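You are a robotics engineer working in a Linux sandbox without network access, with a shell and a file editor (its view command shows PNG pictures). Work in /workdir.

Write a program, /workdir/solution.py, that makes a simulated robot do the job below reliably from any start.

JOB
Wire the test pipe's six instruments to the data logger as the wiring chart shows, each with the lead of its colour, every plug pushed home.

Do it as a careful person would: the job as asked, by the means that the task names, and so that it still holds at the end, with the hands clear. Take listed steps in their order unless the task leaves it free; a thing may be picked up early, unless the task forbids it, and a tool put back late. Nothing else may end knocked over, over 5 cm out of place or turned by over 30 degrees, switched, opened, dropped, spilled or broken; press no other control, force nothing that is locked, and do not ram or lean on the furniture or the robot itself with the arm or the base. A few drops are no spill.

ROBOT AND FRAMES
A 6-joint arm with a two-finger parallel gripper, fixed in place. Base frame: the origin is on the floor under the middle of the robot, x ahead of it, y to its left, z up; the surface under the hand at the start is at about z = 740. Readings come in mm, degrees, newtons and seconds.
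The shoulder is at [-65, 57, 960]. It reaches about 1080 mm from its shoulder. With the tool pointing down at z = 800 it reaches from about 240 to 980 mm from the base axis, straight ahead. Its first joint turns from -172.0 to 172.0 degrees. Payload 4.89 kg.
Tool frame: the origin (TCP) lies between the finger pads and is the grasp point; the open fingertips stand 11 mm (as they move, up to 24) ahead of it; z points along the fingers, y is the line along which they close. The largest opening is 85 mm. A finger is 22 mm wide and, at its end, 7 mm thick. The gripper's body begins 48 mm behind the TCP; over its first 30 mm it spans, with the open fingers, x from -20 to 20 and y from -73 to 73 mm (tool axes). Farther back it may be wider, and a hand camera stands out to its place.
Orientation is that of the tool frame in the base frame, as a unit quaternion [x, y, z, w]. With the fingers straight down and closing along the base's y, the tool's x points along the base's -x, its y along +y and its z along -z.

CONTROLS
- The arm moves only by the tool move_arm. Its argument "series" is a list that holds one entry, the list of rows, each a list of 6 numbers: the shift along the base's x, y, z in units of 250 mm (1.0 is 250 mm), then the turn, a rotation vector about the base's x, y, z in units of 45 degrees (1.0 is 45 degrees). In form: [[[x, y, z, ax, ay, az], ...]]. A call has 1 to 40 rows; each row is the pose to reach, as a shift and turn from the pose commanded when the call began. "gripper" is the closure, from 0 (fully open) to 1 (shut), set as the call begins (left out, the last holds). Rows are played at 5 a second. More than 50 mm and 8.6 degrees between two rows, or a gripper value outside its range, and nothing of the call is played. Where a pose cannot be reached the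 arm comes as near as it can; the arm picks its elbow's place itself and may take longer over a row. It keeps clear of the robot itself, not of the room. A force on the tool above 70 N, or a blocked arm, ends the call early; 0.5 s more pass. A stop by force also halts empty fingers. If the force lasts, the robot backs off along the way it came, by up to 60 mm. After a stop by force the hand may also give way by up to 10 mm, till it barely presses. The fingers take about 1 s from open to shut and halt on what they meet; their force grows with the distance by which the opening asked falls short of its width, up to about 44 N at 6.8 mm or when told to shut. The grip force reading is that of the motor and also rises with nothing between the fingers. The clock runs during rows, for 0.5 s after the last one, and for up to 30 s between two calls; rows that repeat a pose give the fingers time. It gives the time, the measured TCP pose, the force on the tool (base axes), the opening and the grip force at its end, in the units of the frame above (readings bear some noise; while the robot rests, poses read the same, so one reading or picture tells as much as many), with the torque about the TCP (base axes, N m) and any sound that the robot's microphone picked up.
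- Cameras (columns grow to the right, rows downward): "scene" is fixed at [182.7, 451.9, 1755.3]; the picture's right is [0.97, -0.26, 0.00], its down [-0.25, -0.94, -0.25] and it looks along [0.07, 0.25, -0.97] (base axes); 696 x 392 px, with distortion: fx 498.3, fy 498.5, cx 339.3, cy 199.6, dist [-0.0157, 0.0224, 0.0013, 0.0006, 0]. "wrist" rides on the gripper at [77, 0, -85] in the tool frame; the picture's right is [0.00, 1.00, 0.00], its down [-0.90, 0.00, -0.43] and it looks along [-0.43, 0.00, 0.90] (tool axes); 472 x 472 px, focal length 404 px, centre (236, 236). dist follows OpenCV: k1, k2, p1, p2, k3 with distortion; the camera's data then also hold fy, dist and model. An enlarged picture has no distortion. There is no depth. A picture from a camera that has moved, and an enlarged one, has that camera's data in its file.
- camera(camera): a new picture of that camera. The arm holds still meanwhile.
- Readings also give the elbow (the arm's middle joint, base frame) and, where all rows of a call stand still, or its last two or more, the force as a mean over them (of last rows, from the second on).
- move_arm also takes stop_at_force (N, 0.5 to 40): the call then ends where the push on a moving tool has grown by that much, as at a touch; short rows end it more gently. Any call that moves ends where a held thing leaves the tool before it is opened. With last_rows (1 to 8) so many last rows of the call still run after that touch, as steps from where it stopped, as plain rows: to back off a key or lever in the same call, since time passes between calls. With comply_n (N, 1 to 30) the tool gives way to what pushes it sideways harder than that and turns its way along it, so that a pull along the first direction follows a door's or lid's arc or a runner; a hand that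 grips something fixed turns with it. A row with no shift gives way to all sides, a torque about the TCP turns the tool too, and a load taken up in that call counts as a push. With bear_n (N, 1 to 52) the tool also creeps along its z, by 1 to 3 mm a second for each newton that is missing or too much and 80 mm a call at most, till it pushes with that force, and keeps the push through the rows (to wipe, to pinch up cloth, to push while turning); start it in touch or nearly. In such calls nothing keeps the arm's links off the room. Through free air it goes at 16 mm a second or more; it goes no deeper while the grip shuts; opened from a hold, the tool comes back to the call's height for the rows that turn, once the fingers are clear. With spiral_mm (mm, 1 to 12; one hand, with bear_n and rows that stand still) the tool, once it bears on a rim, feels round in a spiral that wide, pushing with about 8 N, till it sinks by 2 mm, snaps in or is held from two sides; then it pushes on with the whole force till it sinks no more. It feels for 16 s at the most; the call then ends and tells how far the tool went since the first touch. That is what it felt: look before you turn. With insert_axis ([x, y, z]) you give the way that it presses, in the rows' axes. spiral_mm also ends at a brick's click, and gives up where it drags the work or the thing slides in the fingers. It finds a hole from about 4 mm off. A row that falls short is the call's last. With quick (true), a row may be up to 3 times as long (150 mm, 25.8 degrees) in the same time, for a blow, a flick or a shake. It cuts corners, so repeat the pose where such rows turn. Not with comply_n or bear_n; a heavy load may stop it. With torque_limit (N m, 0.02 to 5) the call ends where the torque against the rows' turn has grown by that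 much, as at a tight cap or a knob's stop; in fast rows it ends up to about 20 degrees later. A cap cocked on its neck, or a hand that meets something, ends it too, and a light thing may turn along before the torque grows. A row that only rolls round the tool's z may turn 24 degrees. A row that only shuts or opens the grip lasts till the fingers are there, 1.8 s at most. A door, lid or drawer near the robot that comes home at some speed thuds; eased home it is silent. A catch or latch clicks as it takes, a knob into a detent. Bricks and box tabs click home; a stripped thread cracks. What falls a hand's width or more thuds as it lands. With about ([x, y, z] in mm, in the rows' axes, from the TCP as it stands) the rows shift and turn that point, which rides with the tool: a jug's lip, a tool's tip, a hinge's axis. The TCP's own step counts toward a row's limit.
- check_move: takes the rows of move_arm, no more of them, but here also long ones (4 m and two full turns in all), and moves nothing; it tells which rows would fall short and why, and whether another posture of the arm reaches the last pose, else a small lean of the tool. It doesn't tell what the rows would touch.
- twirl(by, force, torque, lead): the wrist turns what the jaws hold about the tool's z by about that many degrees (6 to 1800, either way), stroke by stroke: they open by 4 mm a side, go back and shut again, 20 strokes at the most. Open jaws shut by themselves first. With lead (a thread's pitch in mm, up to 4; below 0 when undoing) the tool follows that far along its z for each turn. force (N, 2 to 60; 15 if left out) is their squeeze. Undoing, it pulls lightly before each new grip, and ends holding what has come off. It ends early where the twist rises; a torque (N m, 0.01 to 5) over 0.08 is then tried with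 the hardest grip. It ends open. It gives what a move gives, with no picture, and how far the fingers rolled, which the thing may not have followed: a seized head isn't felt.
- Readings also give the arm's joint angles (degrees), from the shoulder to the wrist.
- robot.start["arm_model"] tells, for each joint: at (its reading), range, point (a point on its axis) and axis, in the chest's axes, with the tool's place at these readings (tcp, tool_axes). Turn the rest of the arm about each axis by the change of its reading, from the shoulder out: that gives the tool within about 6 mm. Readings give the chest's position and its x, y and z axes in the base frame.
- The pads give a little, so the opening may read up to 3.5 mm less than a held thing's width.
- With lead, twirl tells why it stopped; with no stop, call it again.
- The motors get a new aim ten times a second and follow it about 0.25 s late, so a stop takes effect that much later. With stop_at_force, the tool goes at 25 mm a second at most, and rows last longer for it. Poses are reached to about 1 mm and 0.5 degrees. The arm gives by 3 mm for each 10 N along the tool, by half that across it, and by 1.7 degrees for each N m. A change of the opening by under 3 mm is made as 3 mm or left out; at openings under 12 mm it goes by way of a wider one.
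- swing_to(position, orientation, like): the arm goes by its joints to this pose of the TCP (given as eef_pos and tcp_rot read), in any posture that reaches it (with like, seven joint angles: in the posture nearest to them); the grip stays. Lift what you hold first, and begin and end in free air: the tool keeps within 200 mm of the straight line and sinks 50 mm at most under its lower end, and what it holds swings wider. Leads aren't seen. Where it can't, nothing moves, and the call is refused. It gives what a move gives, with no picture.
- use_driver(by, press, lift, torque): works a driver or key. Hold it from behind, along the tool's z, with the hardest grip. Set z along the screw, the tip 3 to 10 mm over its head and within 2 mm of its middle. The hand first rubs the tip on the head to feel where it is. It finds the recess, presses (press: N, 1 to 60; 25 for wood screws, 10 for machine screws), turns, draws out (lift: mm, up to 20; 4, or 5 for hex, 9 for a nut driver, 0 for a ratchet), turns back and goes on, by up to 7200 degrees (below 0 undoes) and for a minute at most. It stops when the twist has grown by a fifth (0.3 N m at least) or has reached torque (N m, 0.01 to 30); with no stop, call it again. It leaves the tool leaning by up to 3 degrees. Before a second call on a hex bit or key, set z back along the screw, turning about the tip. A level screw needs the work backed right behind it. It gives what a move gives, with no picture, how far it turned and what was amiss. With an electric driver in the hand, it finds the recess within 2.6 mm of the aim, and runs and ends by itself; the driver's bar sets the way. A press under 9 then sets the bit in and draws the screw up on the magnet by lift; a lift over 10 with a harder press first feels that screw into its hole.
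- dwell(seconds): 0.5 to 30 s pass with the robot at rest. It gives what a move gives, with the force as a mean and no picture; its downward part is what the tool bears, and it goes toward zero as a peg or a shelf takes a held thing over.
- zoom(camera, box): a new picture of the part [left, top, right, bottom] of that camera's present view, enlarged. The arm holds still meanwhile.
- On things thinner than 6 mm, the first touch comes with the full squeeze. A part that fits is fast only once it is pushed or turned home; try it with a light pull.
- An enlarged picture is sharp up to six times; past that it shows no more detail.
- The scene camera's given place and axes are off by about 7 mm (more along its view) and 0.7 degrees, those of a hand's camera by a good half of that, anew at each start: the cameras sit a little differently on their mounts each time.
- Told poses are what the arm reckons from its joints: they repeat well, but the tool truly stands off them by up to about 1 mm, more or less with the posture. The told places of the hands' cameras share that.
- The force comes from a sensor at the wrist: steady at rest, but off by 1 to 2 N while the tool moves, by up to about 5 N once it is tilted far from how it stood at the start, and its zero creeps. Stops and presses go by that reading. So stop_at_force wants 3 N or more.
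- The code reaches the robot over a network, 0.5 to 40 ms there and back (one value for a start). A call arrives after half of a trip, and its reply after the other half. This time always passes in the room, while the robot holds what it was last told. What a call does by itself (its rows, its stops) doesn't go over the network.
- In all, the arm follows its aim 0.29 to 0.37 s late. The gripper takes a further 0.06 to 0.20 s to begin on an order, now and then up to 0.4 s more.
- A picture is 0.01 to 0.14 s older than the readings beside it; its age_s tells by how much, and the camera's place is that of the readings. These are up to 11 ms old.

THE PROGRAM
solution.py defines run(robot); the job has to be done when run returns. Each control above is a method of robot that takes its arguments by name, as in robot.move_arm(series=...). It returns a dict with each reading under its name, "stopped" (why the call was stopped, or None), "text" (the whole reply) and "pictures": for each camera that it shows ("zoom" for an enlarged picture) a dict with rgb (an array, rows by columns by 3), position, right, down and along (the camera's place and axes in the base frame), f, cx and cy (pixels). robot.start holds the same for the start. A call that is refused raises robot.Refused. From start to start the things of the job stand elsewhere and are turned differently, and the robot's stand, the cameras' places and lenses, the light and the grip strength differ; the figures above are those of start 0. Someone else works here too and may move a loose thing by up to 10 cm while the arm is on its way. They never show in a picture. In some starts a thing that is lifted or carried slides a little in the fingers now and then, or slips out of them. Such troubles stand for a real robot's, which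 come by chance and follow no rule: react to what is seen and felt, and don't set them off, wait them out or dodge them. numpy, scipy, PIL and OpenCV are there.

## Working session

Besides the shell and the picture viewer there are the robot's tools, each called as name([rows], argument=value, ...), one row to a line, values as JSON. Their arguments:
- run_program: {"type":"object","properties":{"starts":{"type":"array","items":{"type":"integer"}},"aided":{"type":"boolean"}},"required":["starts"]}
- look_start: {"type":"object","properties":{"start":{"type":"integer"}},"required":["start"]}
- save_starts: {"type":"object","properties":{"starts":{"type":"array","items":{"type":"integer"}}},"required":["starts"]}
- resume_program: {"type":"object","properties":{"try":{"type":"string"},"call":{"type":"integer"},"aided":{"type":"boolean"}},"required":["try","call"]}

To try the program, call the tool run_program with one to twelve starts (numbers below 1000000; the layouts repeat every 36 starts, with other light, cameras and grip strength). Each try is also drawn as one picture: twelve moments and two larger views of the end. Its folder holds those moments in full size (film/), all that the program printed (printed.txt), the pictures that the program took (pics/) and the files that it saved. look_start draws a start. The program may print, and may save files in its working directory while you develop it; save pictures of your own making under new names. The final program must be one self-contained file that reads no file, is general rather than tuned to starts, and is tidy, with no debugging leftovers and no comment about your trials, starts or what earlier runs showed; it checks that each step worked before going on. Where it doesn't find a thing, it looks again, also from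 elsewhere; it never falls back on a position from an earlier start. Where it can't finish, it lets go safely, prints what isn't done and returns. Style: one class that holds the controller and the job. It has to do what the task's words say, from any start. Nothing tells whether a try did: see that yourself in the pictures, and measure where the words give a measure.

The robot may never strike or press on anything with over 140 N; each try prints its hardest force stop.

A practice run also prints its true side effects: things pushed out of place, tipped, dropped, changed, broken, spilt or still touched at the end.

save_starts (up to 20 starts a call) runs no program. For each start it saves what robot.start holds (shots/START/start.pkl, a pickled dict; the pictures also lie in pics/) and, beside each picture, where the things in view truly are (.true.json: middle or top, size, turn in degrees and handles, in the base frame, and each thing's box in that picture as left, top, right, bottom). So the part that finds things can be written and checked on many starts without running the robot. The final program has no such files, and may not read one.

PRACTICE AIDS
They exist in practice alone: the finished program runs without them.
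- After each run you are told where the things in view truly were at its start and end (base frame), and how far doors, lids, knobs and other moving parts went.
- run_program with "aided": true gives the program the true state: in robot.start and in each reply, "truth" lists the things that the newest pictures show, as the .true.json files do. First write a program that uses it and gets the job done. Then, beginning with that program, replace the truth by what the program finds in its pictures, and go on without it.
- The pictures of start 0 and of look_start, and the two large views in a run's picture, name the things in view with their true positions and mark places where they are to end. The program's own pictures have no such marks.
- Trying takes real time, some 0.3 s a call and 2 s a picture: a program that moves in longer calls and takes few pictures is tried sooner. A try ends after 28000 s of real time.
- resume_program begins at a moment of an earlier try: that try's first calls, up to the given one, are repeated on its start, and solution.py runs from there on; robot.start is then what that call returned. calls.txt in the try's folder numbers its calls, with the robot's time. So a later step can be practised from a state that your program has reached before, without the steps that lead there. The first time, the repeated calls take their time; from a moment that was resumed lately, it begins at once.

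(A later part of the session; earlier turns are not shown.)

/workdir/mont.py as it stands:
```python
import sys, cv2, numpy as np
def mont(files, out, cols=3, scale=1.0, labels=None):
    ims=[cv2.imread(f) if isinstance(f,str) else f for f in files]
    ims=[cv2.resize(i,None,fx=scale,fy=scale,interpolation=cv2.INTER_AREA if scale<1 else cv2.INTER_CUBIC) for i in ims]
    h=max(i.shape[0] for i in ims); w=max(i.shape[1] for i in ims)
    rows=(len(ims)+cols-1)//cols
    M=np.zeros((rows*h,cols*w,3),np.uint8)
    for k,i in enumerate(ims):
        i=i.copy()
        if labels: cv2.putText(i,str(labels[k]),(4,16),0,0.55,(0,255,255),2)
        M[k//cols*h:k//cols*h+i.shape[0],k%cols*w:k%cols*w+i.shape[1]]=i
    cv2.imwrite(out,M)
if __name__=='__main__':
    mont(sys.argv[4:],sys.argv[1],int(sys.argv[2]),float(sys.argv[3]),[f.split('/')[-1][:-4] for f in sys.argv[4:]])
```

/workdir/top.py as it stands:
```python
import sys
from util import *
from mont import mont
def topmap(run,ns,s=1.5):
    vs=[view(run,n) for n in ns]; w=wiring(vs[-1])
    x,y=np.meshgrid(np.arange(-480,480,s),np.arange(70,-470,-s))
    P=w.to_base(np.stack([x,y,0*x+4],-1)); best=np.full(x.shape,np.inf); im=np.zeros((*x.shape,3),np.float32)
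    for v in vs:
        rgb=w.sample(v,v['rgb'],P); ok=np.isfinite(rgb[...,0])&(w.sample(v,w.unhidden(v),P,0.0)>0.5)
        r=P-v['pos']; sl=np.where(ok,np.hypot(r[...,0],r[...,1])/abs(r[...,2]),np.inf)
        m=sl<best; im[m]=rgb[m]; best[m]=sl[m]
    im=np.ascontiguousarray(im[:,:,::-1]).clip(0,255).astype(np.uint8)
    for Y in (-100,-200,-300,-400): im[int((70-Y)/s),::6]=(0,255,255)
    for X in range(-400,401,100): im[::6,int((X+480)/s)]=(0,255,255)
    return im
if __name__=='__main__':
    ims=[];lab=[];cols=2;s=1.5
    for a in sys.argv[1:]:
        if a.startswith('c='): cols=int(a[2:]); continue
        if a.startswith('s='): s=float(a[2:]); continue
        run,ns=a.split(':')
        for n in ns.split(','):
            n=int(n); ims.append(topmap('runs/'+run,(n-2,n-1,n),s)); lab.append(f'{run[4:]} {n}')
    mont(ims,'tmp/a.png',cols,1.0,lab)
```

run_program(starts=[1,2,4,5,6,7,8,10,11,12,27,34])

```text
start 1: the program ran to its end; ended at 11 s after 9 calls; force stops 0; side effects: none; picture: runs/013_start1/film.png
truly, at the start (base frame, mm): red lead middle [85.0, 745.0, 743.0]; red plug middle [180.0, 802.0, 746.0], turned -76.0 degrees; red plug middle [196.0, 740.0, 746.0], turned -76.0 degrees; yellow lead middle [302.0, 554.0, 743.0]; yellow plug middle [361.0, 650.0, 746.0], turned -48.0 degrees; yellow plug middle [404.0, 602.0, 746.0], turned -48.0 degrees; blue lead middle [188.0, 658.0, 743.0]; blue plug middle [268.0, 737.0, 746.0], turned -62.0 degrees; blue plug middle [298.0, 681.0, 746.0], turned -62.0 degrees; green lead middle [498.0, 306.0, 743.0]; green plug middle [598.0, 359.0, 746.0], turned -79.0 degrees; green plug middle [610.0, 296.0, 746.0], turned -79.0 degrees; orange lead middle [351.0, 422.0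, 743.0]; orange plug middle [388.0, 526.0, 746.0], turned -36.0 degrees; orange plug middle [440.0, 489.0, 746.0], turned -36.0 degrees; white lead middle [437.0, 388.0, 743.0]
truly, at the end (base frame, mm): red lead middle [85.0, 745.0, 743.0]; red plug middle [180.0, 802.0, 746.0], turned -76.0 degrees; red plug middle [196.0, 740.0, 746.0], turned -76.0 degrees; yellow lead middle [302.0, 554.0, 743.0]; yellow plug middle [361.0, 650.0, 746.0], turned -48.0 degrees; yellow plug middle [404.0, 602.0, 746.0], turned -48.0 degrees; blue lead middle [188.0, 658.0, 743.0]; blue plug middle [268.0, 737.0, 746.0], turned -62.0 degrees; blue plug middle [298.0, 681.0, 746.0], turned -62.0 degrees; green lead middle [498.0, 306.0, 743.0]; green plug middle [598.0, 359.0, 746.0], turned -79.0 degrees; green plug middle [610.0, 296.0, 746.0], turned -79.0 degrees; orange lead middle [351.0, 422.0, 743.0]; orange plug middle [388.0, 526.0, 746.0], turned -36.0 degrees; orange plug middle [440.0, 489.0, 746.0], turned -36.0 degrees; white lead middle [437.0, 388.0, 743.0]
stopped: the arm was held up (it fell short)
not wired: inlet pressure, inlet temperature, reference meter, port 1, port 2, port 3, port 4, port 5, port 6, test meter, outlet pressure, outlet temperature

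start 2: the program ran to its end; ended at 1182 s after 791 calls; force stops 0; side effects: none; picture: runs/013_start2/film.png
truly, at the start (base frame, mm): red lead middle [128.0, 681.0, 743.0]; red plug middle [196.0, 770.0, 746.0], turned -54.0 degrees; red plug middle [233.0, 718.0, 746.0], turned -54.0 degrees; yellow lead middle [317.0, 596.0, 743.0]; yellow plug middle [372.0, 695.0, 746.0], turned -45.0 degrees; yellow plug middle [417.0, 650.0, 746.0], turned -45.0 degrees; blue lead middle [246.0, 689.0, 744.0]; blue plug middle [298.0, 787.0, 746.0], turned -44.0 degrees; blue plug middle [344.0, 743.0, 746.0], turned -44.0 degrees; green lead middle [645.0, 318.0, 743.0]; green plug middle [645.0, 431.0, 746.0], turned -17.0 degrees; green plug middle [706.0, 413.0, 746.0], turned -17.0 degrees; orange lead middle [398.0, 483.0, 743.0]; orange plug middle [429.0, 590.0, 746.0], turned -33.0 degrees; orange plug middle [483.0, 556.0, 747.0], turned -36.0 degrees; white lead middle [443.0, 476.0, 744.0]
truly, at the end (base frame, mm): red lead middle [259.0, 772.0, 769.0]; red plug middle [262.0, 913.0, 789.0], turned -45.0 degrees; red plug middle [393.0, 761.0, 776.0], turned -45.0 degrees; yellow lead middle [293.0, 737.0, 762.0]; yellow plug middle [306.0, 872.0, 789.0], turned -45.0 degrees; yellow plug middle [423.0, 734.0, 776.0], turned -45.0 degrees; blue lead middle [344.0, 690.0, 763.0]; blue plug middle [348.0, 829.0, 789.0], turned -45.0 degrees; blue plug middle [479.0, 677.0, 776.0], turned -45.0 degrees; green lead middle [463.0, 571.0, 762.0]; green plug middle [451.0, 705.0, 776.0], turned -44.0 degrees; green plug middle [603.0, 574.0, 789.0], turned -45.0 degrees; orange lead middle [509.0, 519.0, 762.0]; orange plug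 middle [506.0, 648.0, 776.0], turned -45.0 degrees; orange plug middle [643.0, 531.0, 789.0], turned -48.0 degrees; white lead middle [547.0, 486.0, 765.0]
setback: the blue plug does not go into reference meter
setback: the green plug does not go into test meter
all six instruments are wired

start 4: the program ran to its end; ended at 2655 s after 1713 calls; force stops 0; side effects: none; picture: runs/013_start4/film.png
truly, at the start (base frame, mm): red lead middle [152.0, 838.0, 743.0]; red plug middle [254.0, 882.0, 746.0], turned -83.0 degrees; red plug middle [262.0, 819.0, 746.0], turned -83.0 degrees; yellow lead middle [294.0, 654.0, 743.0]; yellow plug middle [351.0, 752.0, 746.0], turned -47.0 degrees; yellow plug middle [395.0, 705.0, 746.0], turned -47.0 degrees; blue lead middle [219.0, 643.0, 744.0]; blue plug middle [284.0, 735.0, 746.0], turned -52.0 degrees; blue plug middle [323.0, 684.0, 746.0], turned -52.0 degrees; green lead middle [659.0, 262.0, 743.0]; green plug middle [666.0, 374.0, 746.0], turned -20.0 degrees; green plug middle [726.0, 352.0, 746.0], turned -20.0 degrees; orange lead middle [393.0, 461.0, 743.0]; orange plug middle [417.0, 569.0, 746.0], turned -29.0 degrees; orange plug middle [473.0, 538.0, 746.0], turned -29.0 degrees; white lead middle [530.0, 394.0, 743.0]
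truly, at the end (base frame, mm): red lead middle [305.0, 728.0, 761.0]; red plug middle [298.0, 875.0, 789.0], turned -41.0 degrees; red plug middle [427.0, 725.0, 775.0], turned -47.0 degrees; yellow lead middle [328.0, 700.0, 762.0]; yellow plug middle [342.0, 836.0, 789.0], turned -45.0 degrees; yellow plug middle [458.0, 699.0, 776.0], turned -45.0 degrees; blue lead middle [424.0, 516.0, 772.0]; blue plug middle [441.0, 410.0, 748.0], turned 120.0 degrees; blue plug middle [514.0, 642.0, 776.0], turned -45.0 degrees; green lead middle [498.0, 535.0, 761.0]; green plug middle [486.0, 670.0, 776.0], turned -44.0 degrees; green plug middle [638.0, 539.0, 789.0], turned -45.0 degrees; orange lead middle [546.0, 483.0, 762.0]; orange plug middle [541.0, 612.0, 776.0], turned -45.0 degrees; orange plug middle [679.0, 495.0, 789.0], turned -45.0 degrees; white lead middle [582.0, 450.0, 765.0]
setback: the green plug does not go into test meter
setback: a cord hangs over the blue plug
setback: a cord hangs over the blue plug
setback: a cord hangs over the blue plug
setback: a cord hangs over the blue plug
setback: a cord hangs over the blue plug
setback: a cord hangs over the blue plug
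setback: a cord hangs over the blue plug
setback: a cord hangs over the blue plug
setback: a cord hangs over the blue plug
setback: a cord hangs over the blue plug
setback: a cord hangs over the blue plug
setback: a cord hangs over the blue plug
setback: a cord hangs over the blue plug
setback: a cord hangs over the blue plug
setback: the fingers did not shut on what they were meant to
setback: the fingers did not shut on what they were meant to
not wired: reference meter

start 5: the program ran to its end; ended at 956 s after 614 calls; force stops 0; side effects: none; picture: runs/013_start5/film.png
truly, at the start (base frame, mm): red lead middle [154.0, 789.0, 743.0]; red plug middle [138.0, 899.0, 746.0], turned -9.0 degrees; red plug middle [201.0, 890.0, 746.0], turned -9.0 degrees; yellow lead middle [232.0, 634.0, 744.0]; yellow plug middle [288.0, 732.0, 746.0], turned -46.0 degrees; yellow plug middle [333.0, 686.0, 746.0], turned -46.0 degrees; blue lead middle [159.0, 596.0, 743.0]; blue plug middle [221.0, 691.0, 746.0], turned -50.0 degrees; blue plug middle [262.0, 642.0, 746.0], turned -50.0 degrees; green lead middle [446.0, 315.0, 744.0]; green plug middle [517.0, 403.0, 747.0], turned -55.0 degrees; green plug middle [553.0, 350.0, 746.0], turned -55.0 degrees; orange lead middle [342.0, 496.0, 743.0]; orange plug middle [357.0, 606.0, 746.0], turned -24.0 degrees; orange plug middle [415.0, 579.0, 746.0], turned -24.0 degrees; white lead middle [447.0, 410.0, 743.0]
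truly, at the end (base frame, mm): red lead middle [188.0, 774.0, 763.0]; red plug middle [191.0, 913.0, 789.0], turned -45.0 degrees; red plug middle [322.0, 761.0, 776.0], turned -45.0 degrees; yellow lead middle [222.0, 736.0, 763.0]; yellow plug middle [235.0, 872.0, 789.0], turned -45.0 degrees; yellow plug middle [352.0, 734.0, 776.0], turned -45.0 degrees; blue lead middle [274.0, 689.0, 763.0]; blue plug middle [277.0, 829.0, 789.0], turned -45.0 degrees; blue plug middle [408.0, 677.0, 776.0], turned -45.0 degrees; green lead middle [391.0, 571.0, 765.0]; green plug middle [380.0, 705.0, 776.0], turned -45.0 degrees; green plug middle [532.0, 575.0, 789.0], turned -45.0 degrees; orange lead middle [440.0, 518.0, 762.0]; orange plug middle [435.0, 648.0, 776.0], turned -45.0 degrees; orange plug middle [573.0, 531.0, 789.0], turned -45.0 degrees; white lead middle [476.0, 486.0, 765.0]
setback: the fingers met something on the way down
all six instruments are wired

start 6: the program ran to its end; ended at 982 s after 617 calls; force stops 0; side effects: none; picture: runs/013_start6/film.png
truly, at the start (base frame, mm): red lead middle [531.0, 629.0, 743.0]; red plug middle [641.0, 647.0, 746.0], turned -97.0 degrees; red plug middle [633.0, 584.0, 746.0], turned -97.0 degrees; yellow lead middle [497.0, 315.0, 745.0]; yellow plug middle [595.0, 386.0, 746.0], turned -69.0 degrees; yellow plug middle [595.0, 327.0, 746.0], turned -57.0 degrees; blue lead middle [538.0, 469.0, 743.0]; blue plug middle [644.0, 509.0, 746.0], turned -86.0 degrees; blue plug middle [648.0, 445.0, 746.0], turned -86.0 degrees; green lead middle [601.0, 1.0, 743.0]; green plug middle [711.0, -21.0, 746.0], turned -118.0 degrees; green plug middle [682.0, -78.0, 746.0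], turned -118.0 degrees; orange lead middle [568.0, 249.0, 744.0]; orange plug middle [677.0, 269.0, 746.0], turned -94.0 degrees; orange plug middle [671.0, 206.0, 746.0], turned -97.0 degrees; white lead middle [480.0, 112.0, 743.0]
truly, at the end (base frame, mm): red lead middle [630.0, 514.0, 762.0]; red plug middle [730.0, 610.0, 788.0], turned -90.0 degrees; red plug middle [716.0, 410.0, 776.0], turned -91.0 degrees; yellow lead middle [628.0, 465.0, 764.0]; yellow plug middle [733.0, 550.0, 789.0], turned -90.0 degrees; yellow plug middle [718.0, 370.0, 776.0], turned -90.0 degrees; blue lead middle [631.0, 394.0, 762.0]; blue plug middle [731.0, 490.0, 789.0], turned -90.0 degrees; blue plug middle [718.0, 290.0, 776.0], turned -90.0 degrees; green lead middle [631.0, 224.0, 763.0]; green plug middle [717.0, 330.0, 776.0], turned -90.0 degrees; green plug middle [733.0, 130.0, 789.0], turned -90.0 degrees; orange lead middle [627.0, 156.0, 763.0]; orange plug middle [715.0, 249.0, 776.0], turned -87.0 degrees; orange plug middle [731.0, 70.0, 789.0], turned -91.0 degrees; white lead middle [631.0, 106.0, 762.0]
all six instruments are wired

start 7: the program ran to its end; ended at 952 s after 603 calls; force stops 0; side effects: none; picture: runs/013_start7/film.png
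truly, at the start (base frame, mm): red lead middle [143.0, 729.0, 743.0]; red plug middle [133.0, 840.0, 746.0], turned -12.0 degrees; red plug middle [195.0, 827.0, 746.0], turned -12.0 degrees; yellow lead middle [305.0, 623.0, 743.0]; yellow plug middle [374.0, 713.0, 746.0], turned -54.0 degrees; yellow plug middle [412.0, 662.0, 746.0], turned -54.0 degrees; blue lead middle [201.0, 644.0, 743.0]; blue plug middle [222.0, 755.0, 746.0], turned -28.0 degrees; blue plug middle [279.0, 725.0, 746.0], turned -28.0 degrees; green lead middle [614.0, 334.0, 743.0]; green plug middle [604.0, 447.0, 746.0], turned -11.0 degrees; green plug middle [667.0, 434.0, 746.0], turned -11.0 degrees; orange lead middle [399.0, 514.0, 743.0]; orange plug middle [454.0, 610.0, 746.0], turned -41.0 degrees; orange plug middle [470.0, 586.0, 746.0], turned -28.0 degrees; white lead middle [495.0, 495.0, 743.0]
truly, at the end (base frame, mm): red lead middle [259.0, 774.0, 762.0]; red plug middle [262.0, 912.0, 789.0], turned -44.0 degrees; red plug middle [393.0, 761.0, 776.0], turned -45.0 degrees; yellow lead middle [292.0, 736.0, 763.0]; yellow plug middle [306.0, 872.0, 789.0], turned -45.0 degrees; yellow plug middle [423.0, 734.0, 776.0], turned -45.0 degrees; blue lead middle [344.0, 689.0, 763.0]; blue plug middle [348.0, 829.0, 789.0], turned -45.0 degrees; blue plug middle [479.0, 677.0, 776.0], turned -45.0 degrees; green lead middle [463.0, 571.0, 761.0]; green plug middle [451.0, 705.0, 776.0], turned -45.0 degrees; green plug middle [603.0, 574.0, 789.0], turned -45.0 degrees; orange lead middle [510.0, 518.0, 764.0]; orange plug middle [506.0, 647.0, 776.0], turned -45.0 degrees; orange plug middle [644.0, 531.0, 789.0], turned -45.0 degrees; white lead middle [547.0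, 486.0, 763.0]
all six instruments are wired

start 8: the program ran to its end; ended at 914 s after 584 calls; force stops 0; side effects: none; picture: runs/013_start8/film.png
truly, at the start (base frame, mm): red lead middle [488.0, 601.0, 743.0]; red plug middle [594.0, 566.0, 746.0], turned -125.0 degrees; red plug middle [557.0, 513.0, 746.0], turned -125.0 degrees; yellow lead middle [546.0, 316.0, 743.0]; yellow plug middle [658.0, 335.0, 746.0], turned -97.0 degrees; yellow plug middle [650.0, 271.0, 746.0], turned -97.0 degrees; blue lead middle [575.0, 449.0, 743.0]; blue plug middle [688.0, 456.0, 746.0], turned -103.0 degrees; blue plug middle [673.0, 394.0, 746.0], turned -103.0 degrees; green lead middle [541.0, -16.0, 743.0]; green plug middle [654.0, -9.0, 746.0], turned -103.0 degrees; green plug middle [639.0, -71.0, 746.0], turned -103.0 degrees; orange lead middle [509.0, 178.0, 743.0]; orange plug middle [611.0, 221.0, 746.0], turned -84.0 degrees; orange plug middle [618.0, 157.0, 746.0], turned -84.0 degrees; white lead middle [569.0, 91.0, 743.0]
truly, at the end (base frame, mm): red lead middle [631.0, 464.0, 763.0]; red plug middle [731.0, 560.0, 790.0], turned -90.0 degrees; red plug middle [716.0, 360.0, 776.0], turned -90.0 degrees; yellow lead middle [628.0, 414.0, 762.0]; yellow plug middle [733.0, 500.0, 789.0], turned -90.0 degrees; yellow plug middle [718.0, 320.0, 776.0], turned -90.0 degrees; blue lead middle [631.0, 344.0, 763.0]; blue plug middle [733.0, 440.0, 789.0], turned -90.0 degrees; blue plug middle [717.0, 240.0, 776.0], turned -90.0 degrees; green lead middle [630.0, 177.0, 762.0]; green plug middle [716.0, 280.0, 776.0], turned -89.0 degrees; green plug middle [733.0, 80.0, 789.0], turned -90.0 degrees; orange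 lead middle [628.0, 106.0, 762.0]; orange plug middle [716.0, 200.0, 776.0], turned -90.0 degrees; orange plug middle [731.0, 20.0, 789.0], turned -90.0 degrees; white lead middle [630.0, 57.0, 765.0]
all six instruments are wired

start 10: the program ran to its end; ended at 10 s after 9 calls; force stops 0; side effects: none; picture: runs/013_start10/film.png
truly, at the start (base frame, mm): red lead middle [16.0, 769.0, 743.0]; red plug middle [59.0, 872.0, 746.0], turned -39.0 degrees; red plug middle [108.0, 831.0, 746.0], turned -39.0 degrees; yellow lead middle [227.0, 613.0, 743.0]; yellow plug middle [270.0, 717.0, 746.0], turned -39.0 degrees; yellow plug middle [320.0, 677.0, 746.0], turned -39.0 degrees; blue lead middle [129.0, 700.0, 743.0]; blue plug middle [175.0, 803.0, 746.0], turned -41.0 degrees; blue plug middle [223.0, 761.0, 746.0], turned -41.0 degrees; green lead middle [484.0, 348.0, 743.0]; green plug middle [548.0, 441.0, 746.0], turned -51.0 degrees; green plug middle [588.0, 391.0, 746.0], turned -51.0 degrees; orange lead middle [284.0, 534.0, 743.0]; orange plug middle [339.0, 631.0, 746.0], turned -46.0 degrees; orange plug middle [383.0, 584.0, 746.0], turned -46.0 degrees; white lead middle [418.0, 414.0, 743.0]
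truly, at the end (base frame, mm): red lead middle [16.0, 769.0, 743.0]; red plug middle [59.0, 872.0, 746.0], turned -39.0 degrees; red plug middle [108.0, 831.0, 746.0], turned -39.0 degrees; yellow lead middle [227.0, 613.0, 743.0]; yellow plug middle [270.0, 717.0, 746.0], turned -39.0 degrees; yellow plug middle [320.0, 677.0, 746.0], turned -39.0 degrees; blue lead middle [129.0, 700.0, 743.0]; blue plug middle [175.0, 803.0, 746.0], turned -41.0 degrees; blue plug middle [223.0, 761.0, 746.0], turned -41.0 degrees; green lead middle [484.0, 348.0, 743.0]; green plug middle [548.0, 441.0, 746.0], turned -51.0 degrees; green plug middle [588.0, 391.0, 746.0], turned -51.0 degrees; orange lead middle [284.0, 534.0, 743.0]; orange plug middle [339.0, 631.0, 746.0], turned -46.0 degrees; orange plug middle [383.0, 584.0, 746.0], turned -46.0 degrees; white lead middle [418.0, 414.0, 743.0]
stopped: the arm was held up (it fell short)
not wired: inlet pressure, inlet temperature, reference meter, port 1, port 2, port 3, port 4, port 5, port 6, test meter, outlet pressure, outlet temperature

start 11: the program ran to its end; ended at 975 s after 618 calls; force stops 0; side effects: none; picture: runs/013_start11/film.png
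truly, at the start (base frame, mm): red lead middle [491.0, 520.0, 743.0]; red plug middle [571.0, 597.0, 746.0], turned -63.0 degrees; red plug middle [600.0, 540.0, 746.0], turned -63.0 degrees; yellow lead middle [566.0, 258.0, 743.0]; yellow plug middle [641.0, 343.0, 746.0], turned -58.0 degrees; yellow plug middle [675.0, 288.0, 746.0], turned -58.0 degrees; blue lead middle [454.0, 370.0, 743.0]; blue plug middle [567.0, 376.0, 746.0], turned -104.0 degrees; blue plug middle [551.0, 311.0, 747.0], turned -105.0 degrees; green lead middle [531.0, -125.0, 743.0]; green plug middle [618.0, -54.0, 746.0], turned -67.0 degrees; green plug middle [643.0, -113.0, 746.0], turned -67.0 degrees; orange lead middle [523.0, 238.0, 744.0]; orange plug middle [633.0, 223.0, 747.0], turned -114.0 degrees; orange plug middle [606.0, 165.0, 746.0], turned -115.0 degrees; white lead middle [531.0, 51.0, 743.0]
truly, at the end (base frame, mm): red lead middle [631.0, 464.0, 762.0]; red plug middle [731.0, 560.0, 789.0], turned -90.0 degrees; red plug middle [716.0, 360.0, 776.0], turned -90.0 degrees; yellow lead middle [627.0, 414.0, 763.0]; yellow plug middle [733.0, 500.0, 789.0], turned -90.0 degrees; yellow plug middle [718.0, 320.0, 776.0], turned -90.0 degrees; blue lead middle [631.0, 344.0, 763.0]; blue plug middle [733.0, 440.0, 789.0], turned -90.0 degrees; blue plug middle [717.0, 240.0, 775.0], turned -90.0 degrees; green lead middle [631.0, 176.0, 761.0]; green plug middle [717.0, 280.0, 776.0], turned -90.0 degrees; green plug middle [733.0, 80.0, 789.0], turned -90.0 degrees; orange lead middle [628.0, 105.0, 763.0]; orange plug middle [715.0, 200.0, 777.0], turned -90.0 degrees; orange plug middle [731.0, 20.0, 789.0], turned -90.0 degrees; white lead middle [630.0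, 57.0, 765.0]
all six instruments are wired

start 12: the program ran to its end; ended at 943 s after 592 calls; force stops 0; side effects: none; picture: runs/013_start12/film.png
truly, at the start (base frame, mm): red lead middle [64.0, 727.0, 743.0]; red plug middle [128.0, 818.0, 746.0], turned -52.0 degrees; red plug middle [167.0, 768.0, 746.0], turned -52.0 degrees; yellow lead middle [273.0, 649.0, 743.0]; yellow plug middle [374.0, 700.0, 746.0], turned -75.0 degrees; yellow plug middle [385.0, 645.0, 746.0], turned -77.0 degrees; blue lead middle [222.0, 695.0, 744.0]; blue plug middle [289.0, 785.0, 746.0], turned -50.0 degrees; blue plug middle [323.0, 739.0, 746.0], turned -51.0 degrees; green lead middle [482.0, 308.0, 743.0]; green plug middle [552.0, 397.0, 746.0], turned -55.0 degrees; green plug middle [589.0, 344.0, 746.0], turned -55.0 degrees; orange lead middle [433.0, 526.0, 743.0]; orange plug middle [452.0, 635.0, 746.0], turned -27.0 degrees; orange plug middle [510.0, 606.0, 746.0], turned -27.0 degrees; white lead middle [413.0, 413.0, 743.0]
truly, at the end (base frame, mm): red lead middle [259.0, 774.0, 762.0]; red plug middle [262.0, 913.0, 788.0], turned -45.0 degrees; red plug middle [393.0, 761.0, 776.0], turned -45.0 degrees; yellow lead middle [292.0, 737.0, 763.0]; yellow plug middle [306.0, 872.0, 789.0], turned -45.0 degrees; yellow plug middle [423.0, 734.0, 776.0], turned -45.0 degrees; blue lead middle [344.0, 690.0, 762.0]; blue plug middle [348.0, 829.0, 790.0], turned -45.0 degrees; blue plug middle [479.0, 677.0, 775.0], turned -45.0 degrees; green lead middle [462.0, 572.0, 762.0]; green plug middle [451.0, 705.0, 776.0], turned -45.0 degrees; green plug middle [603.0, 575.0, 789.0], turned -45.0 degrees; orange lead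 middle [511.0, 517.0, 763.0]; orange plug middle [505.0, 646.0, 776.0], turned -45.0 degrees; orange plug middle [644.0, 531.0, 789.0], turned -45.0 degrees; white lead middle [547.0, 486.0, 763.0]
all six instruments are wired

start 27: the program ran to its end; ended at 1701 s after 1186 calls; force stops 0; side effects: none; picture: runs/013_start27/film.png
truly, at the start (base frame, mm): red lead middle [425.0, 526.0, 743.0]; red plug middle [536.0, 518.0, 746.0], turned -111.0 degrees; red plug middle [513.0, 459.0, 746.0], turned -111.0 degrees; yellow lead middle [492.0, 224.0, 744.0]; yellow plug middle [604.0, 224.0, 746.0], turned -106.0 degrees; yellow plug middle [587.0, 162.0, 746.0], turned -107.0 degrees; blue lead middle [466.0, 293.0, 744.0]; blue plug middle [570.0, 342.0, 746.0], turned -78.0 degrees; blue plug middle [573.0, 282.0, 746.0], turned -79.0 degrees; green lead middle [570.0, -103.0, 744.0]; green plug middle [684.0, -98.0, 747.0], turned -105.0 degrees; green plug middle [667.0, -160.0, 746.0], turned -105.0 degrees; orange lead middle [581.0, 234.0, 744.0]; orange plug middle [687.0, 263.0, 746.0], turned -92.0 degrees; orange plug middle [687.0, 200.0, 746.0], turned -92.0 degrees; white lead middle [566.0, -58.0, 744.0]
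truly, at the end (base frame, mm): red lead middle [631.0, 418.0, 762.0]; red plug middle [730.0, 510.0, 789.0], turned -90.0 degrees; red plug middle [716.0, 310.0, 776.0], turned -91.0 degrees; yellow lead middle [710.0, 451.0, 756.0]; yellow plug middle [641.0, 456.0, 748.0], turned 134.0 degrees; yellow plug middle [732.0, 450.0, 789.0], turned 89.0 degrees; blue lead middle [634.0, 293.0, 765.0]; blue plug middle [732.0, 390.0, 789.0], turned -89.0 degrees; blue plug middle [717.0, 190.0, 776.0], turned -90.0 degrees; green lead middle [650.0, 135.0, 773.0]; green plug middle [732.0, 31.0, 789.0], turned -90.0 degrees; green plug middle [717.0, 230.0, 776.0], turned -89.0 degrees; orange lead middle [628.0, 56.0, 762.0]; orange plug middle [716.0, 150.0, 776.0], turned -89.0 degrees; orange plug middle [731.0, -30.0, 789.0], turned -90.0 degrees; white lead middle [630.0, 9.0, 764.0]
setback: the white plug did not arrive (stopped in row 2: the force on the tool changed by as much as was asked; the commanded pose now lies on the row's line, as far along as the tool got)
setback: the green plug sits badly in the fingers
setback: the green cord can't be taken near its middle
setback: the fingers met something on the way down
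setback: the yellow cord can't be taken near its middle
setback: the yellow cord can't be taken near its middle
setback: the yellow cord can't be taken near its middle
setback: the arm was held up (it fell short)
setback: the arm was held up (it fell short)
setback: the fingers met something on the way down
setback: the arm was held up (it fell short)
setback: the fingers met something on the way down
setback: the fingers met something on the way down
setback: the arm was held up (it fell short)
setback: the fingers met something on the way down
setback: the fingers met something on the way down
setback: the fingers met something on the way down
setback: the yellow cord can't be taken anywhere
setback: the yellow cord can't be taken anywhere
setback: the yellow cord can't be taken anywhere
setback: the yellow cord can't be taken anywhere
setback: the yellow cord can't be taken anywhere
setback: the yellow cord can't be taken anywhere
setback: the yellow cord can't be taken anywhere
setback: the yellow cord can't be taken anywhere
setback: the yellow cord can't be taken anywhere
setback: the yellow cord can't be taken anywhere
setback: the yellow cord can't be taken anywhere
setback: the yellow cord can't be taken anywhere
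setback: the yellow cord can't be taken anywhere
setback: the yellow cord can't be taken anywhere
setback: the yellow cord can't be taken anywhere
setback: the yellow cord can't be taken anywhere
setback: the yellow cord can't be taken anywhere
setback: the yellow cord can't be taken anywhere
setback: the yellow cord can't be taken anywhere
setback: the yellow cord can't be taken anywhere
not wired: port 2

start 34: the program ran to its end; ended at 639 s after 437 calls; force stops 0; side effects: none; picture: runs/013_start34/film.png
truly, at the start (base frame, mm): red lead middle [567.0, 382.0, 743.0]; red plug middle [641.0, 467.0, 746.0], turned -58.0 degrees; red plug middle [672.0, 410.0, 746.0], turned -56.0 degrees; yellow lead middle [560.0, 107.0, 743.0]; yellow plug middle [637.0, 185.0, 746.0], turned -56.0 degrees; yellow plug middle [673.0, 132.0, 746.0], turned -56.0 degrees; blue lead middle [498.0, 300.0, 743.0]; blue plug middle [617.0, 287.0, 746.0], turned -110.0 degrees; blue plug middle [581.0, 243.0, 746.0], turned -101.0 degrees; green lead middle [575.0, -257.0, 743.0]; green plug middle [680.0, -216.0, 746.0], turned -85.0 degrees; green plug middle [686.0, -280.0, 746.0], turned -85.0 degrees; orange lead middle [523.0, 19.0, 743.0]; orange plug middle [618.0, 83.0, 746.0], turned -71.0 degrees; orange plug middle [630.0, 25.0, 746.0], turned -69.0 degrees; white lead middle [550.0, 12.0, 747.0]
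truly, at the end (base frame, mm): red lead middle [384.0, 394.0, 743.0]; red plug middle [475.0, 464.0, 746.0], turned -79.0 degrees; red plug middle [500.0, 359.0, 746.0], turned -88.0 degrees; yellow lead middle [628.0, 268.0, 762.0]; yellow plug middle [733.0, 350.0, 789.0], turned -90.0 degrees; yellow plug middle [718.0, 170.0, 776.0], turned -90.0 degrees; blue lead middle [630.0, 194.0, 764.0]; blue plug middle [733.0, 290.0, 789.0], turned -90.0 degrees; blue plug middle [718.0, 90.0, 776.0], turned -90.0 degrees; green lead middle [569.0, 45.0, 759.0]; green plug middle [718.0, 130.0, 776.0], turned -90.0 degrees; green plug middle [511.0, -126.0, 749.0], turned 170.0 degrees; orange lead middle [434.0, 19.0, 743.0]; orange plug middle [537.0, 49.0, 746.0], turned -93.0 degrees; orange plug middle [542.0, -6.0, 746.0], turned -84.0 degrees; white lead middle [421.0, -85.0, 746.0]
setback: the arm was held up (it fell short)
setback: the arm was held up (it fell short)
setback: the arm was held up (it fell short)
setback: the arm was held up (it fell short)
setback: the arm was held up (it fell short)
setback: the arm was held up (it fell short)
setback: the arm was held up (it fell short)
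setback: the arm was held up (it fell short)
setback: the arm was held up (it fell short)
setback: the arm was held up (it fell short)
setback: the arm was held up (it fell short)
setback: the arm was held up (it fell short)
setback: the arm was held up (it fell short)
setback: the arm was held up (it fell short)
setback: the arm was held up (it fell short)
setback: the arm was held up (it fell short)
setback: the arm was held up (it fell short)
setback: the arm was held up (it fell short)
setback: the arm was held up (it fell short)
setback: the arm was held up (it fell short)
setback: the arm was held up (it fell short)
setback: the arm was held up (it fell short)
setback: the arm was held up (it fell short)
setback: the arm was held up (it fell short)
setback: the arm was held up (it fell short)
setback: the arm was held up (it fell short)
setback: the arm was held up (it fell short)
setback: the arm was held up (it fell short)
setback: the arm was held up (it fell short)
setback: the arm was held up (it fell short)
setback: the arm was held up (it fell short)
setback: the arm was held up (it fell short)
setback: the arm was held up (it fell short)
setback: the arm was held up (it fell short)
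setback: the arm was held up (it fell short)
setback: the arm was held up (it fell short)
setback: the arm was held up (it fell short)
setback: the arm was held up (it fell short)
setback: the arm was held up (it fell short)
setback: the arm was held up (it fell short)
setback: the arm was held up (it fell short)
setback: the arm was held up (it fell short)
setback: the arm was held up (it fell short)
setback: the arm was held up (it fell short)
setback: the arm was held up (it fell short)
setback: the arm was held up (it fell short)
setback: the arm was held up (it fell short)
setback: the arm was held up (it fell short)
setback: the arm was held up (it fell short)
not wired: inlet pressure, port 1, port 5, port 6, test meter, outlet pressure, outlet temperature
```

```bash
cd /workdir; for k in 1 10; do cut -c1-420 runs/013_start$k/log.txt; cut -c1-200 runs/013_start$k/calls.txt | head -12; done; grep -n -m3 -B5 resync runs/013_start34/log.txt | cut -c1-420
```

```text
[4 v1] bench [488. 600.] [(0.88, array([477., 621.,  46.])), (0.76, array([511., 589.,  42.]))]
[6 v1]   resync [-86.   15.9  -0.1] ["out of reach, approached as far as the arm can: row 7 (row 7: the arm would meet the robot's body; short by 6.0 mm and 1.0 degrees)"]
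[10 v1]   resync [ 109.1   80.8 -120. ] ["out of reach, approached as far as the arm can: row 1 (row 1: the arm would meet the robot's body; short by 36.0 mm and 0.0 degrees)"]
[11 v1] END ['inlet pressure', 'inlet temperature', 'reference meter', 'port 1', 'port 2', 'port 3', 'port 4', 'port 5', 'port 6', 'test meter', 'outlet pressure', 'outlet temperature']
1 2.5 s move_arm
2 3.6 s dwell
3 3.6 s camera
4 6.2 s move_arm
5 7.2 s dwell
6 8.1 s move_arm
7 9.1 s move_arm
8 10.0 s move_arm
9 11.0 s dwell
[4 v1] bench [385. 705.] [(0.88, array([398., 711.,  45.])), (0.72, array([428., 684.,  46.]))]
[6 v1]   resync [  73.8 -142.9   -0.2] ["out of reach, approached as far as the arm can: row 2 (row 2: the arm would meet the robot's body; short by 42.0 mm and 7.0 degrees)"]
[10 v1]   resync [  51.8   -0.9 -119. ] ["out of reach, approached as far as the arm can: row 1 (row 1: the arm would meet the robot's body; short by 42.0 mm and 0.0 degrees)"]
[10 v1] END ['inlet pressure', 'inlet temperature', 'reference meter', 'port 1', 'port 2', 'port 3', 'port 4', 'port 5', 'port 6', 'test meter', 'outlet pressure', 'outlet temperature']
1 3.5 s move_arm
2 4.5 s dwell
3 4.6 s camera
4 5.9 s move_arm
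5 6.9 s dwell
6 7.7 s move_arm
7 8.6 s move_arm
8 9.5 s move_arm
9 10.5 s dwell
93-[533 v71] places r(-353,-256,12|0.98) r(-248,-231,1|0.98) g(235,-219,-100|0.98) o(117,-188,5|0.91) o(61,-194,-2|0.88) w(224,-192,-22|0.94) w(193,-230,17|0.92) {'green': np.float64(2.75)}
94-[533 v71] options g(235,-219,-100|0.98)>180:1.18 r(-248,-231,1|0.98)>-100:4.18 r(-353,-256,12|0.98)>-300:4.19 o(117,-188,5|0.91)>240:4.91 w(224,-192,-22|0.94)>100:5.08 w(193,-230,17|0.92)>300:5.08 o(61,-194,-2|0.88)>60:5.25
95-[542 v73] inspect green [ 234.5 -217.9    8.3] [-9.2 11.4  1.9] 0.84 0.66
96-[542 v73] blocked inf
97-[542 v73] tug green 1.95 11 [ 170. -208.   10.] 83 -60 [-40.  94.   0.]
98:[546 v73]   resync [ -4.9 -27.5  10.1] ['out of reach, approached as far as the arm can: row 15 (row 15: joint 6 at its end (1 is at the shoulder); short by 3.0 mm and 7.0 degrees)']
99-[547 v73] TROUBLE the arm was held up (it fell short)
100:[549 v73]   resync [   9.8   61.6 -252.3] ['out of reach, approached as far as the arm can: row 2 (row 2: joint 6 at its end (1 is at the shoulder); short by 12.0 mm and 8.0 degrees)']
101-[550 v73] TROUBLE the arm was held up (it fell short)
102:[551 v73]   resync [   9.1   60.8 -251.4] ['out of reach, approached as far as the arm can: row 1 (row 1: joint 6 at its end (1 is at the shoulder); short by 12.0 mm and 8.0 degrees)']
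```

```bash
cd /workdir && grep -E "TROUBLE|tug |draw |SEATED|put down|REPUSH|resync|blocked|pop|thud" runs/013_start27/log.txt | cut -c1-200 | head -90
```

```text
[44 v12] draw orange 0.08 [ -19. -219.    2.] -71 -41
[82 v16] draw white 0.42 [ 314. -205.    2.] -8 205
[118 v20] draw green 0.0 [ 290. -328.    2.] -89 311
[151 v24] draw blue 0.28 [ -93. -329.    2.] 54 -159
[226 v31] SEATED red port 1 False
[282 v38] SEATED red inlet pressure False
[343 v45] SEATED orange outlet pressure False
[400 v52] SEATED orange port 5 False
[455 v59] SEATED white port 6 False
[490 v65] TROUBLE (held) the white plug did not arrive (stopped in row 2: the force on the tool changed by as much as was asked; the commanded pose now lies on the row's line, as far along as the tool
[490 v65] put down [ 269. -180.    6.]
[504 v66] TROUBLE the white plug did not arrive (stopped in row 2: the force on the tool changed by as much as was asked; the commanded pose now lies on the row's line, as far along as the tool got)
[593 v77] SEATED white outlet temperature True
[609 v81] draw green 0.0 [ 166. -182.    2.] -1 240
[688 v88] TROUBLE (held) the green plug sits badly in the fingers
[688 v88] put down [-20. -80.   6.]
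[699 v89] TROUBLE the green plug sits badly in the fingers
[713 v92] TROUBLE the green cord can't be taken near its middle
[756 v98] SEATED green port 3 False
[788 v104] TROUBLE the fingers met something on the way down
[837 v110] SEATED green test meter False
[890 v117] SEATED blue port 4 False
[943 v124] SEATED blue reference meter False
[960 v128] TROUBLE the yellow cord can't be taken near its middle
[970 v131] TROUBLE the yellow cord can't be taken near its middle
[980 v134] TROUBLE the yellow cord can't be taken near its middle
[997 v139] blocked inf
[997 v139] tug yellow 1.75 21 [-141. -137.    3.] 89 40 [-80. -64.   0.]
[1000 v139]   resync [-13.  -80.4  10.3] ['out of reach, approached as far as the arm can: row 9 (row 9: joint 6 at its end (1 is at the shoulder); short by 3.0 mm and 3.0 degrees)']
[1001 v139] TROUBLE the arm was held up (it fell short)
[1022 v144] blocked inf
[1022 v144] tug yellow 2.0 14 [-100. -141.    6.] 79 40 [-89. -49.   0.]
[1025 v144]   resync [-10.6 -55.3  10.1] ['out of reach, approached as far as the arm can: row 9 (row 9: joint 6 at its end (1 is at the shoulder); short by 3.0 mm and 3.0 degrees)']
[1026 v144] TROUBLE the arm was held up (it fell short)
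[1040 v147] tug yellow 2.41 14 [-100. -139.    4.] 82 40 [-86. -54.   0.]
[1052 v148] TROUBLE the fingers met something on the way down
[1073 v153] blocked inf
[1073 v153] tug yellow 2.99 14 [ -99. -138.    4.] 80 40 [-89. -50.   0.]
[1076 v153]   resync [-12.4 -52.9  10.5] ['out of reach, approached as far as the arm can: row 9 (row 9: joint 6 at its end (1 is at the shoulder); short by 2.0 mm and 3.0 degrees)']
[1077 v153] TROUBLE the arm was held up (it fell short)
[1098 v158] blocked inf
[1098 v158] tug yellow 2.48 17 [-117. -138.    3.] -86 40 [-74. -70.   0.]
[1107 v159] TROUBLE the fingers met something on the way down
[1120 v162] tug yellow 3.21 14 [-100. -138.    4.] 79 40 [-89. -49.   0.]
[1131 v163] TROUBLE the fingers met something on the way down
[1152 v168] blocked inf
[1152 v168] tug yellow 3.04 16 [-113. -138.    5.] 82 60 [-63. -80.   0.]
[1155 v168]   resync [-12.7 -62.3  10.3] ['out of reach, approached as far as the arm can: row 9 (row 9: joint 6 at its end (1 is at the shoulder); short by 4.0 mm and 6.0 degrees)']
[1156 v168] TROUBLE the arm was held up (it fell short)
[1176 v173] blocked inf
[1176 v173] tug yellow 3.38 19 [-129. -141.    3.] -79 20 [-88. -52.   0.]
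[1185 v174] TROUBLE the fingers met something on the way down
[1199 v177] tug yellow 4.68 12 [ -87. -139.    5.] 71 -60 [-9. 47.  0.]
[1221 v179]   call: None thud [-0.4  0.6  0.6]
[1278 v186] SEATED yellow inlet temperature True
[1294 v190] tug yellow 3.17 16 [-248.  -95.    4.] 20 0 [-17.  45.   0.]
[1304 v191] TROUBLE the fingers met something on the way down
[1316 v194] tug yellow 4.22 18 [-257.  -83.    3.] 23 0 [-19.  44.   0.]
[1328 v195] TROUBLE the fingers met something on the way down
[1341 v198] tug yellow 2.43 13 [-240. -107.    4.] 11 0 [-14.  71.   0.]
[1373 v203] tug yellow 1.4 8 [-207. -121.    6.] -12 60 [-54.  48.   0.]
[1406 v208] tug yellow 1.92 11 [-265.  -65.    5.] -13 -60 [69. 21.  0.]
[1436 v213] tug yellow 0.92 6 [-234.  -90.    6.] -10 -60 [45. 17.  0.]
[1467 v218] tug yellow 1.12 6 [-195.  -95.    6.] -2 60 [-41.  26.   0.]
[1495 v223] tug yellow 1.37 6 [-234.  -85.    6.] 49 0 [-36.  32.   0.]
[1524 v228] TROUBLE the yellow cord can't be taken anywhere
[1533 v231] TROUBLE the yellow cord can't be taken anywhere
[1542 v234] TROUBLE the yellow cord can't be taken anywhere
[1550 v237] TROUBLE the yellow cord can't be taken anywhere
[1560 v240] TROUBLE the yellow cord can't be taken anywhere
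[1568 v243] TROUBLE the yellow cord can't be taken anywhere
[1576 v246] TROUBLE the yellow cord can't be taken anywhere
[1585 v249] TROUBLE the yellow cord can't be taken anywhere
[1593 v252] TROUBLE the yellow cord can't be taken anywhere
[1602 v255] TROUBLE the yellow cord can't be taken anywhere
[1613 v258] TROUBLE the yellow cord can't be taken anywhere
[1621 v261] TROUBLE the yellow cord can't be taken anywhere
[1632 v264] TROUBLE the yellow cord can't be taken anywhere
[1640 v267] TROUBLE the yellow cord can't be taken anywhere
[1650 v270] TROUBLE the yellow cord can't be taken anywhere
[1660 v273] TROUBLE the yellow cord can't be taken anywhere
[1669 v276] TROUBLE the yellow cord can't be taken anywhere
[1678 v279] TROUBLE the yellow cord can't be taken anywhere
[1688 v282] TROUBLE the yellow cord can't be taken anywhere
[1698 v285] TROUBLE the yellow cord can't be taken anywhere
```

```bash
cd /workdir && python top.py 013_start27:12,16,20,24,28,81,128,228 s=1.6
```

```text
(no output)
```

View /workdir/tmp/a.png

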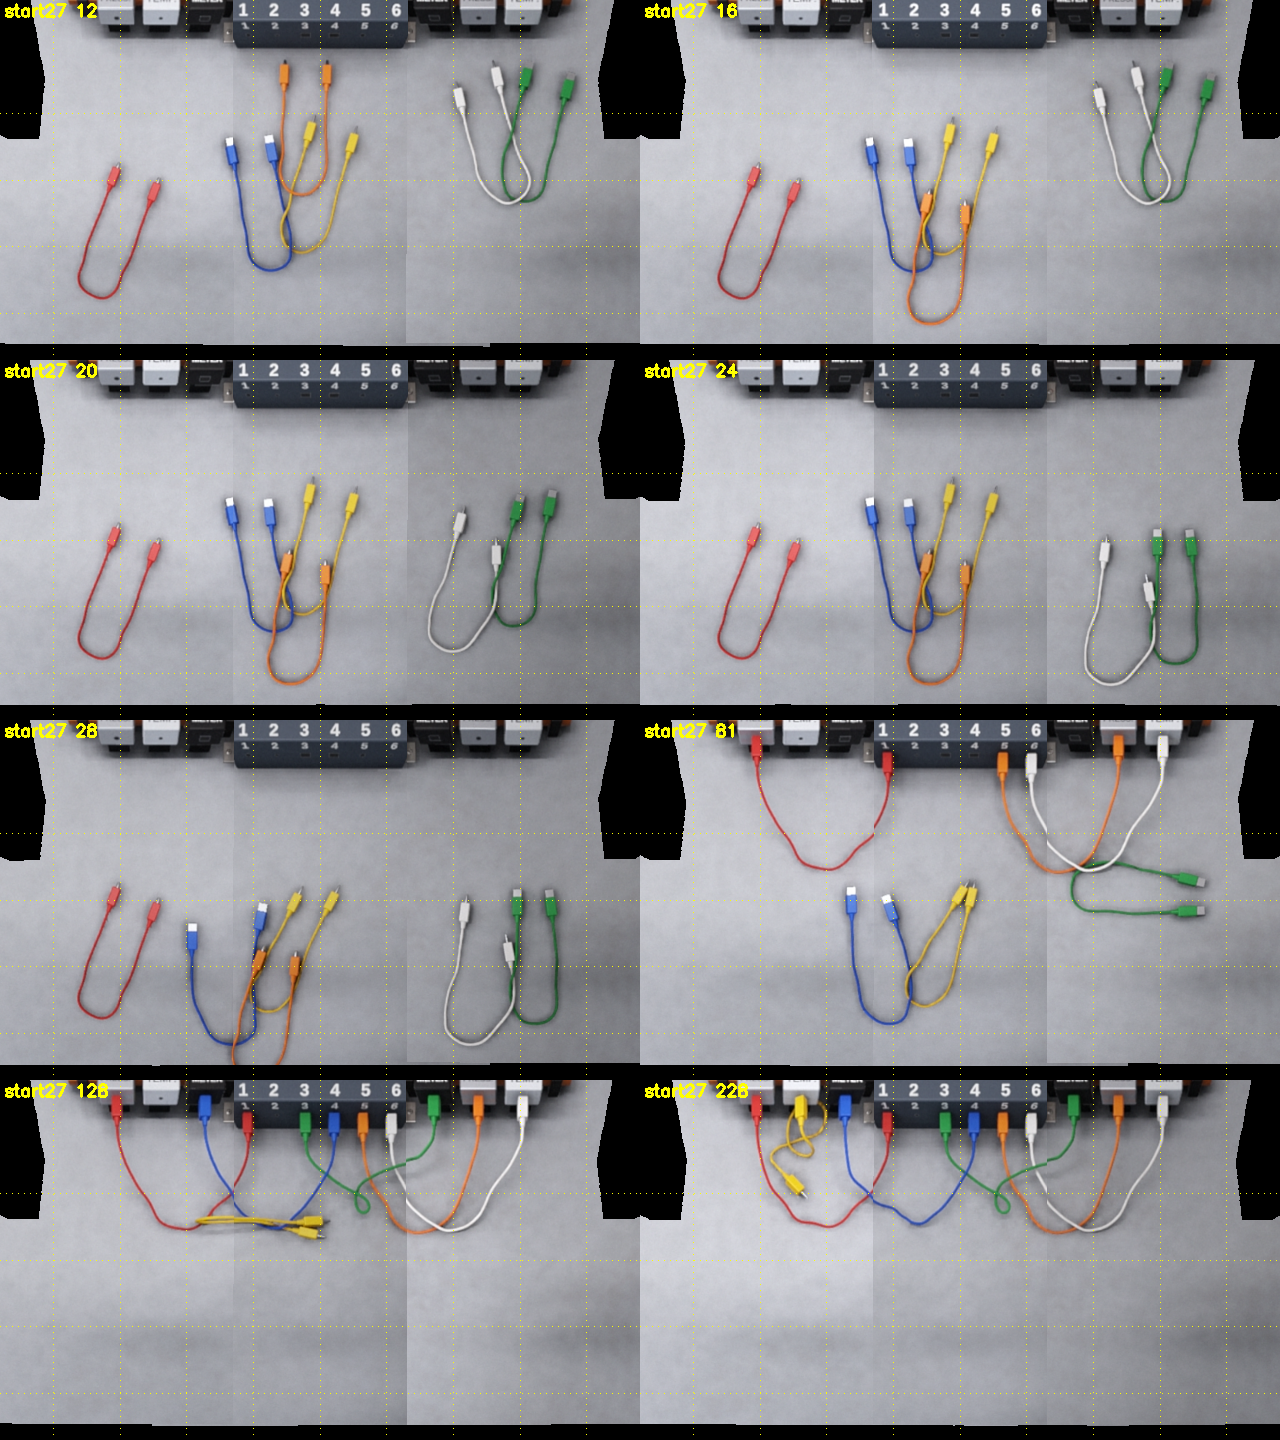

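```bash
cd /workdir && for k in 4 2; do echo == $k; grep -B4 -A22 -m1 -E "enter \(0, 2\)|\] tip" runs/013_start$k/log.txt | grep -vE "places|options" | cut -c1-130; done; grep -E "TROUBLE \(" runs/013_start4/log.txt runs/013_start2/log.txt | cut -c1-120 | head -8;  grep -E "TROUBLE \(" runs/013_start2/log.txt | cut -c1-120
```

```text
== 4
[461 v59] grasp [ 235.1 -250.1   31.2] 0.14 [-0.4  0.4  0.6] [-0.6  0.4  1.8] 15.6 38.8
[475 v60] held [-1.04  0.69 -0.04] [0.1 0.  0.2] 0.85
[475 v60] held [-0.21  0.68 -0.81] [0.1 1.  0.2] 0.83
[480 v60] enter (0, 0) 0.9 [0.1 1.7] [ -0.6 -16.8   5.9]
[486 v61] enter (0, 2) 1.2 [0.2 2. ] [  0.8 -16.2   3.7]
[488 v62] tip 7
[493 v62] enter (0, 0) -1.2 [0.1 1.1] [ -1.2 -25.5   6.1]
[499 v63] enter (0, -2) -1.4 [ 0.4 -1.8] [ -1.2 -25.6   5.6]
[500 v64] tip 14
[506 v64] enter (0, 0) -0.9 [0.1 0.8] [  0.2 -24.3   7.5]
[508 v65] tip -7
[513 v65] enter (0, 0) 2.3 [-0.  -1.8] [ -0.9 -11.4  -0.6]
[515 v65] push 2 8.1 [-0.1 -1. ] [ -0.2 -34.4   5.3] None
[522 v66] enter (2.5, 0) -1.8 [2.8 0.5] [ -1.5 -23.9   5.6]
[528 v67] enter (-2.5, 0) -1.7 [-2. -0.] [  0.6 -26.    5. ]
[530 v68] TROUBLE (held) the green plug does not go into test meter
[530 v68] put down [178. -80.   6.]
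[539 v68]   call: stopped in row 3: the force on the tool changed by None [0. 1. 1.]
[540 v69] TROUBLE the green plug does not go into test meter
[565 v74] inspect green [177.  -87.5   6.8] [41.8  1.  -0.2] 0.94 0.93
[572 v74] grasp [174.3 -89.9  27. ] 0.02 [0.3 0.5 0.3] [0.3 0.6 0.5] 15.3 38.8
[580 v75] held [1.24 0.55 0.02] [-0. -0.  0.] 0.83
[580 v75] held [ 1.91  0.54 -1.16] [-0.  -3.5 -0. ] 0.84
[585 v75] enter (0, 0) 5.4 [-0.1  0. ] [ 0.4 -4.2  0.6]
[587 v75] push 2 0.4 [-0.1  0.1] [ 0.5 -9.5  1. ] snap
== 2
[434 v59] grasp [-209.9 -295.4   29.7] 0.25 [-0.2 -0.3 -0.1] [0.  0.2 0.3] 15.5 35.0
[450 v60] held [-1.24  0.85 -0.04] [-0.1  0.   0.3] 0.87
[450 v60] held [ 0.41  0.82 -2.38] [-0.1 -2.6  0.4] 0.87
[455 v60] enter (0, 0) 0.9 [-0.7  1.5] [  1.2 -15.6   4.6]
[461 v61] enter (0, 2) 1.1 [-0.7  1.5] [  0.6 -14.6   1.3]
[462 v62] tip 7
[467 v62] enter (0, 0) -1.3 [-0.4  0.4] [  4.  -22.    3.9]
[473 v63] enter (0, -2) 1.0 [-0.9  1.2] [  1.1 -15.7   7.2]
[475 v64] tip 14
[480 v64] enter (0, 0) -1.1 [-0.3  0.5] [  3.6 -21.9   5. ]
[482 v65] tip -7
[487 v65] enter (0, 0) 1.7 [-0.4 -1.6] [  0.5 -13.1  -1.3]
[489 v65] push 2 8.2 [-0.7 -1.3] [  3.3 -31.1   5.1] None
[495 v66] enter (2.5, 0) -1.3 [2.4 0.1] [  3.7 -22.3   4.2]
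[501 v67] enter (-2.5, 0) -1.4 [-2.6  0.8] [  3.1 -24.1   3.4]
[503 v68] TROUBLE (held) the blue plug does not go into reference meter
[503 v68] put down [-163.  -80.    6.]
[512 v68]   call: stopped in row 3: the force on the tool changed by None [0.3 0.1 0.3]
[513 v69] TROUBLE the blue plug does not go into reference meter
[537 v74] inspect blue [-161.8  -85.5    6.8] [ 1.275e+02  2.600e+00 -1.000e-01] 1.0 1.0
[543 v74] grasp [-160.   -88.5   27.5] 0.02 [ 0.4  0.6 -0.3] [ 0.1  0.4 -0.2] 15.2 34.4
[552 v75] held [0.48 0.5  0.  ] [-0.   0.   0.3] 0.89
[552 v75] held [ 0.74  0.5  -0.31] [-0.  -0.1  0.3] 0.89
[557 v75] enter (0, 0) 4.4 [-0.3  0.6] [ 0.1 -5.3  2.8]
[559 v75] push 2 4.4 [-0.4  0.9] [  1.8 -18.9   4.9] None
runs/013_start4/log.txt:[530 v68] TROUBLE (held) the green plug does not go into test meter
runs/013_start4/log.txt:[1043 v135] TROUBLE (held) a cord hangs over the blue plug
runs/013_start4/log.txt:[1088 v142] TROUBLE (held) a cord hangs over the blue plug
runs/013_start4/log.txt:[1171 v154] TROUBLE (held) a cord hangs over the blue plug
runs/013_start4/log.txt:[1218 v161] TROUBLE (held) a cord hangs over the blue plug
runs/013_start4/log.txt:[1304 v173] TROUBLE (held) a cord hangs over the blue plug
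runs/013_start4/log.txt:[1425 v192] TROUBLE (held) a cord hangs over the blue plug
runs/013_start4/log.txt:[1548 v211] TROUBLE (held) a cord hangs over the blue plug
[503 v68] TROUBLE (held) the blue plug does not go into reference meter
[840 v111] TROUBLE (held) the green plug does not go into test meter
```

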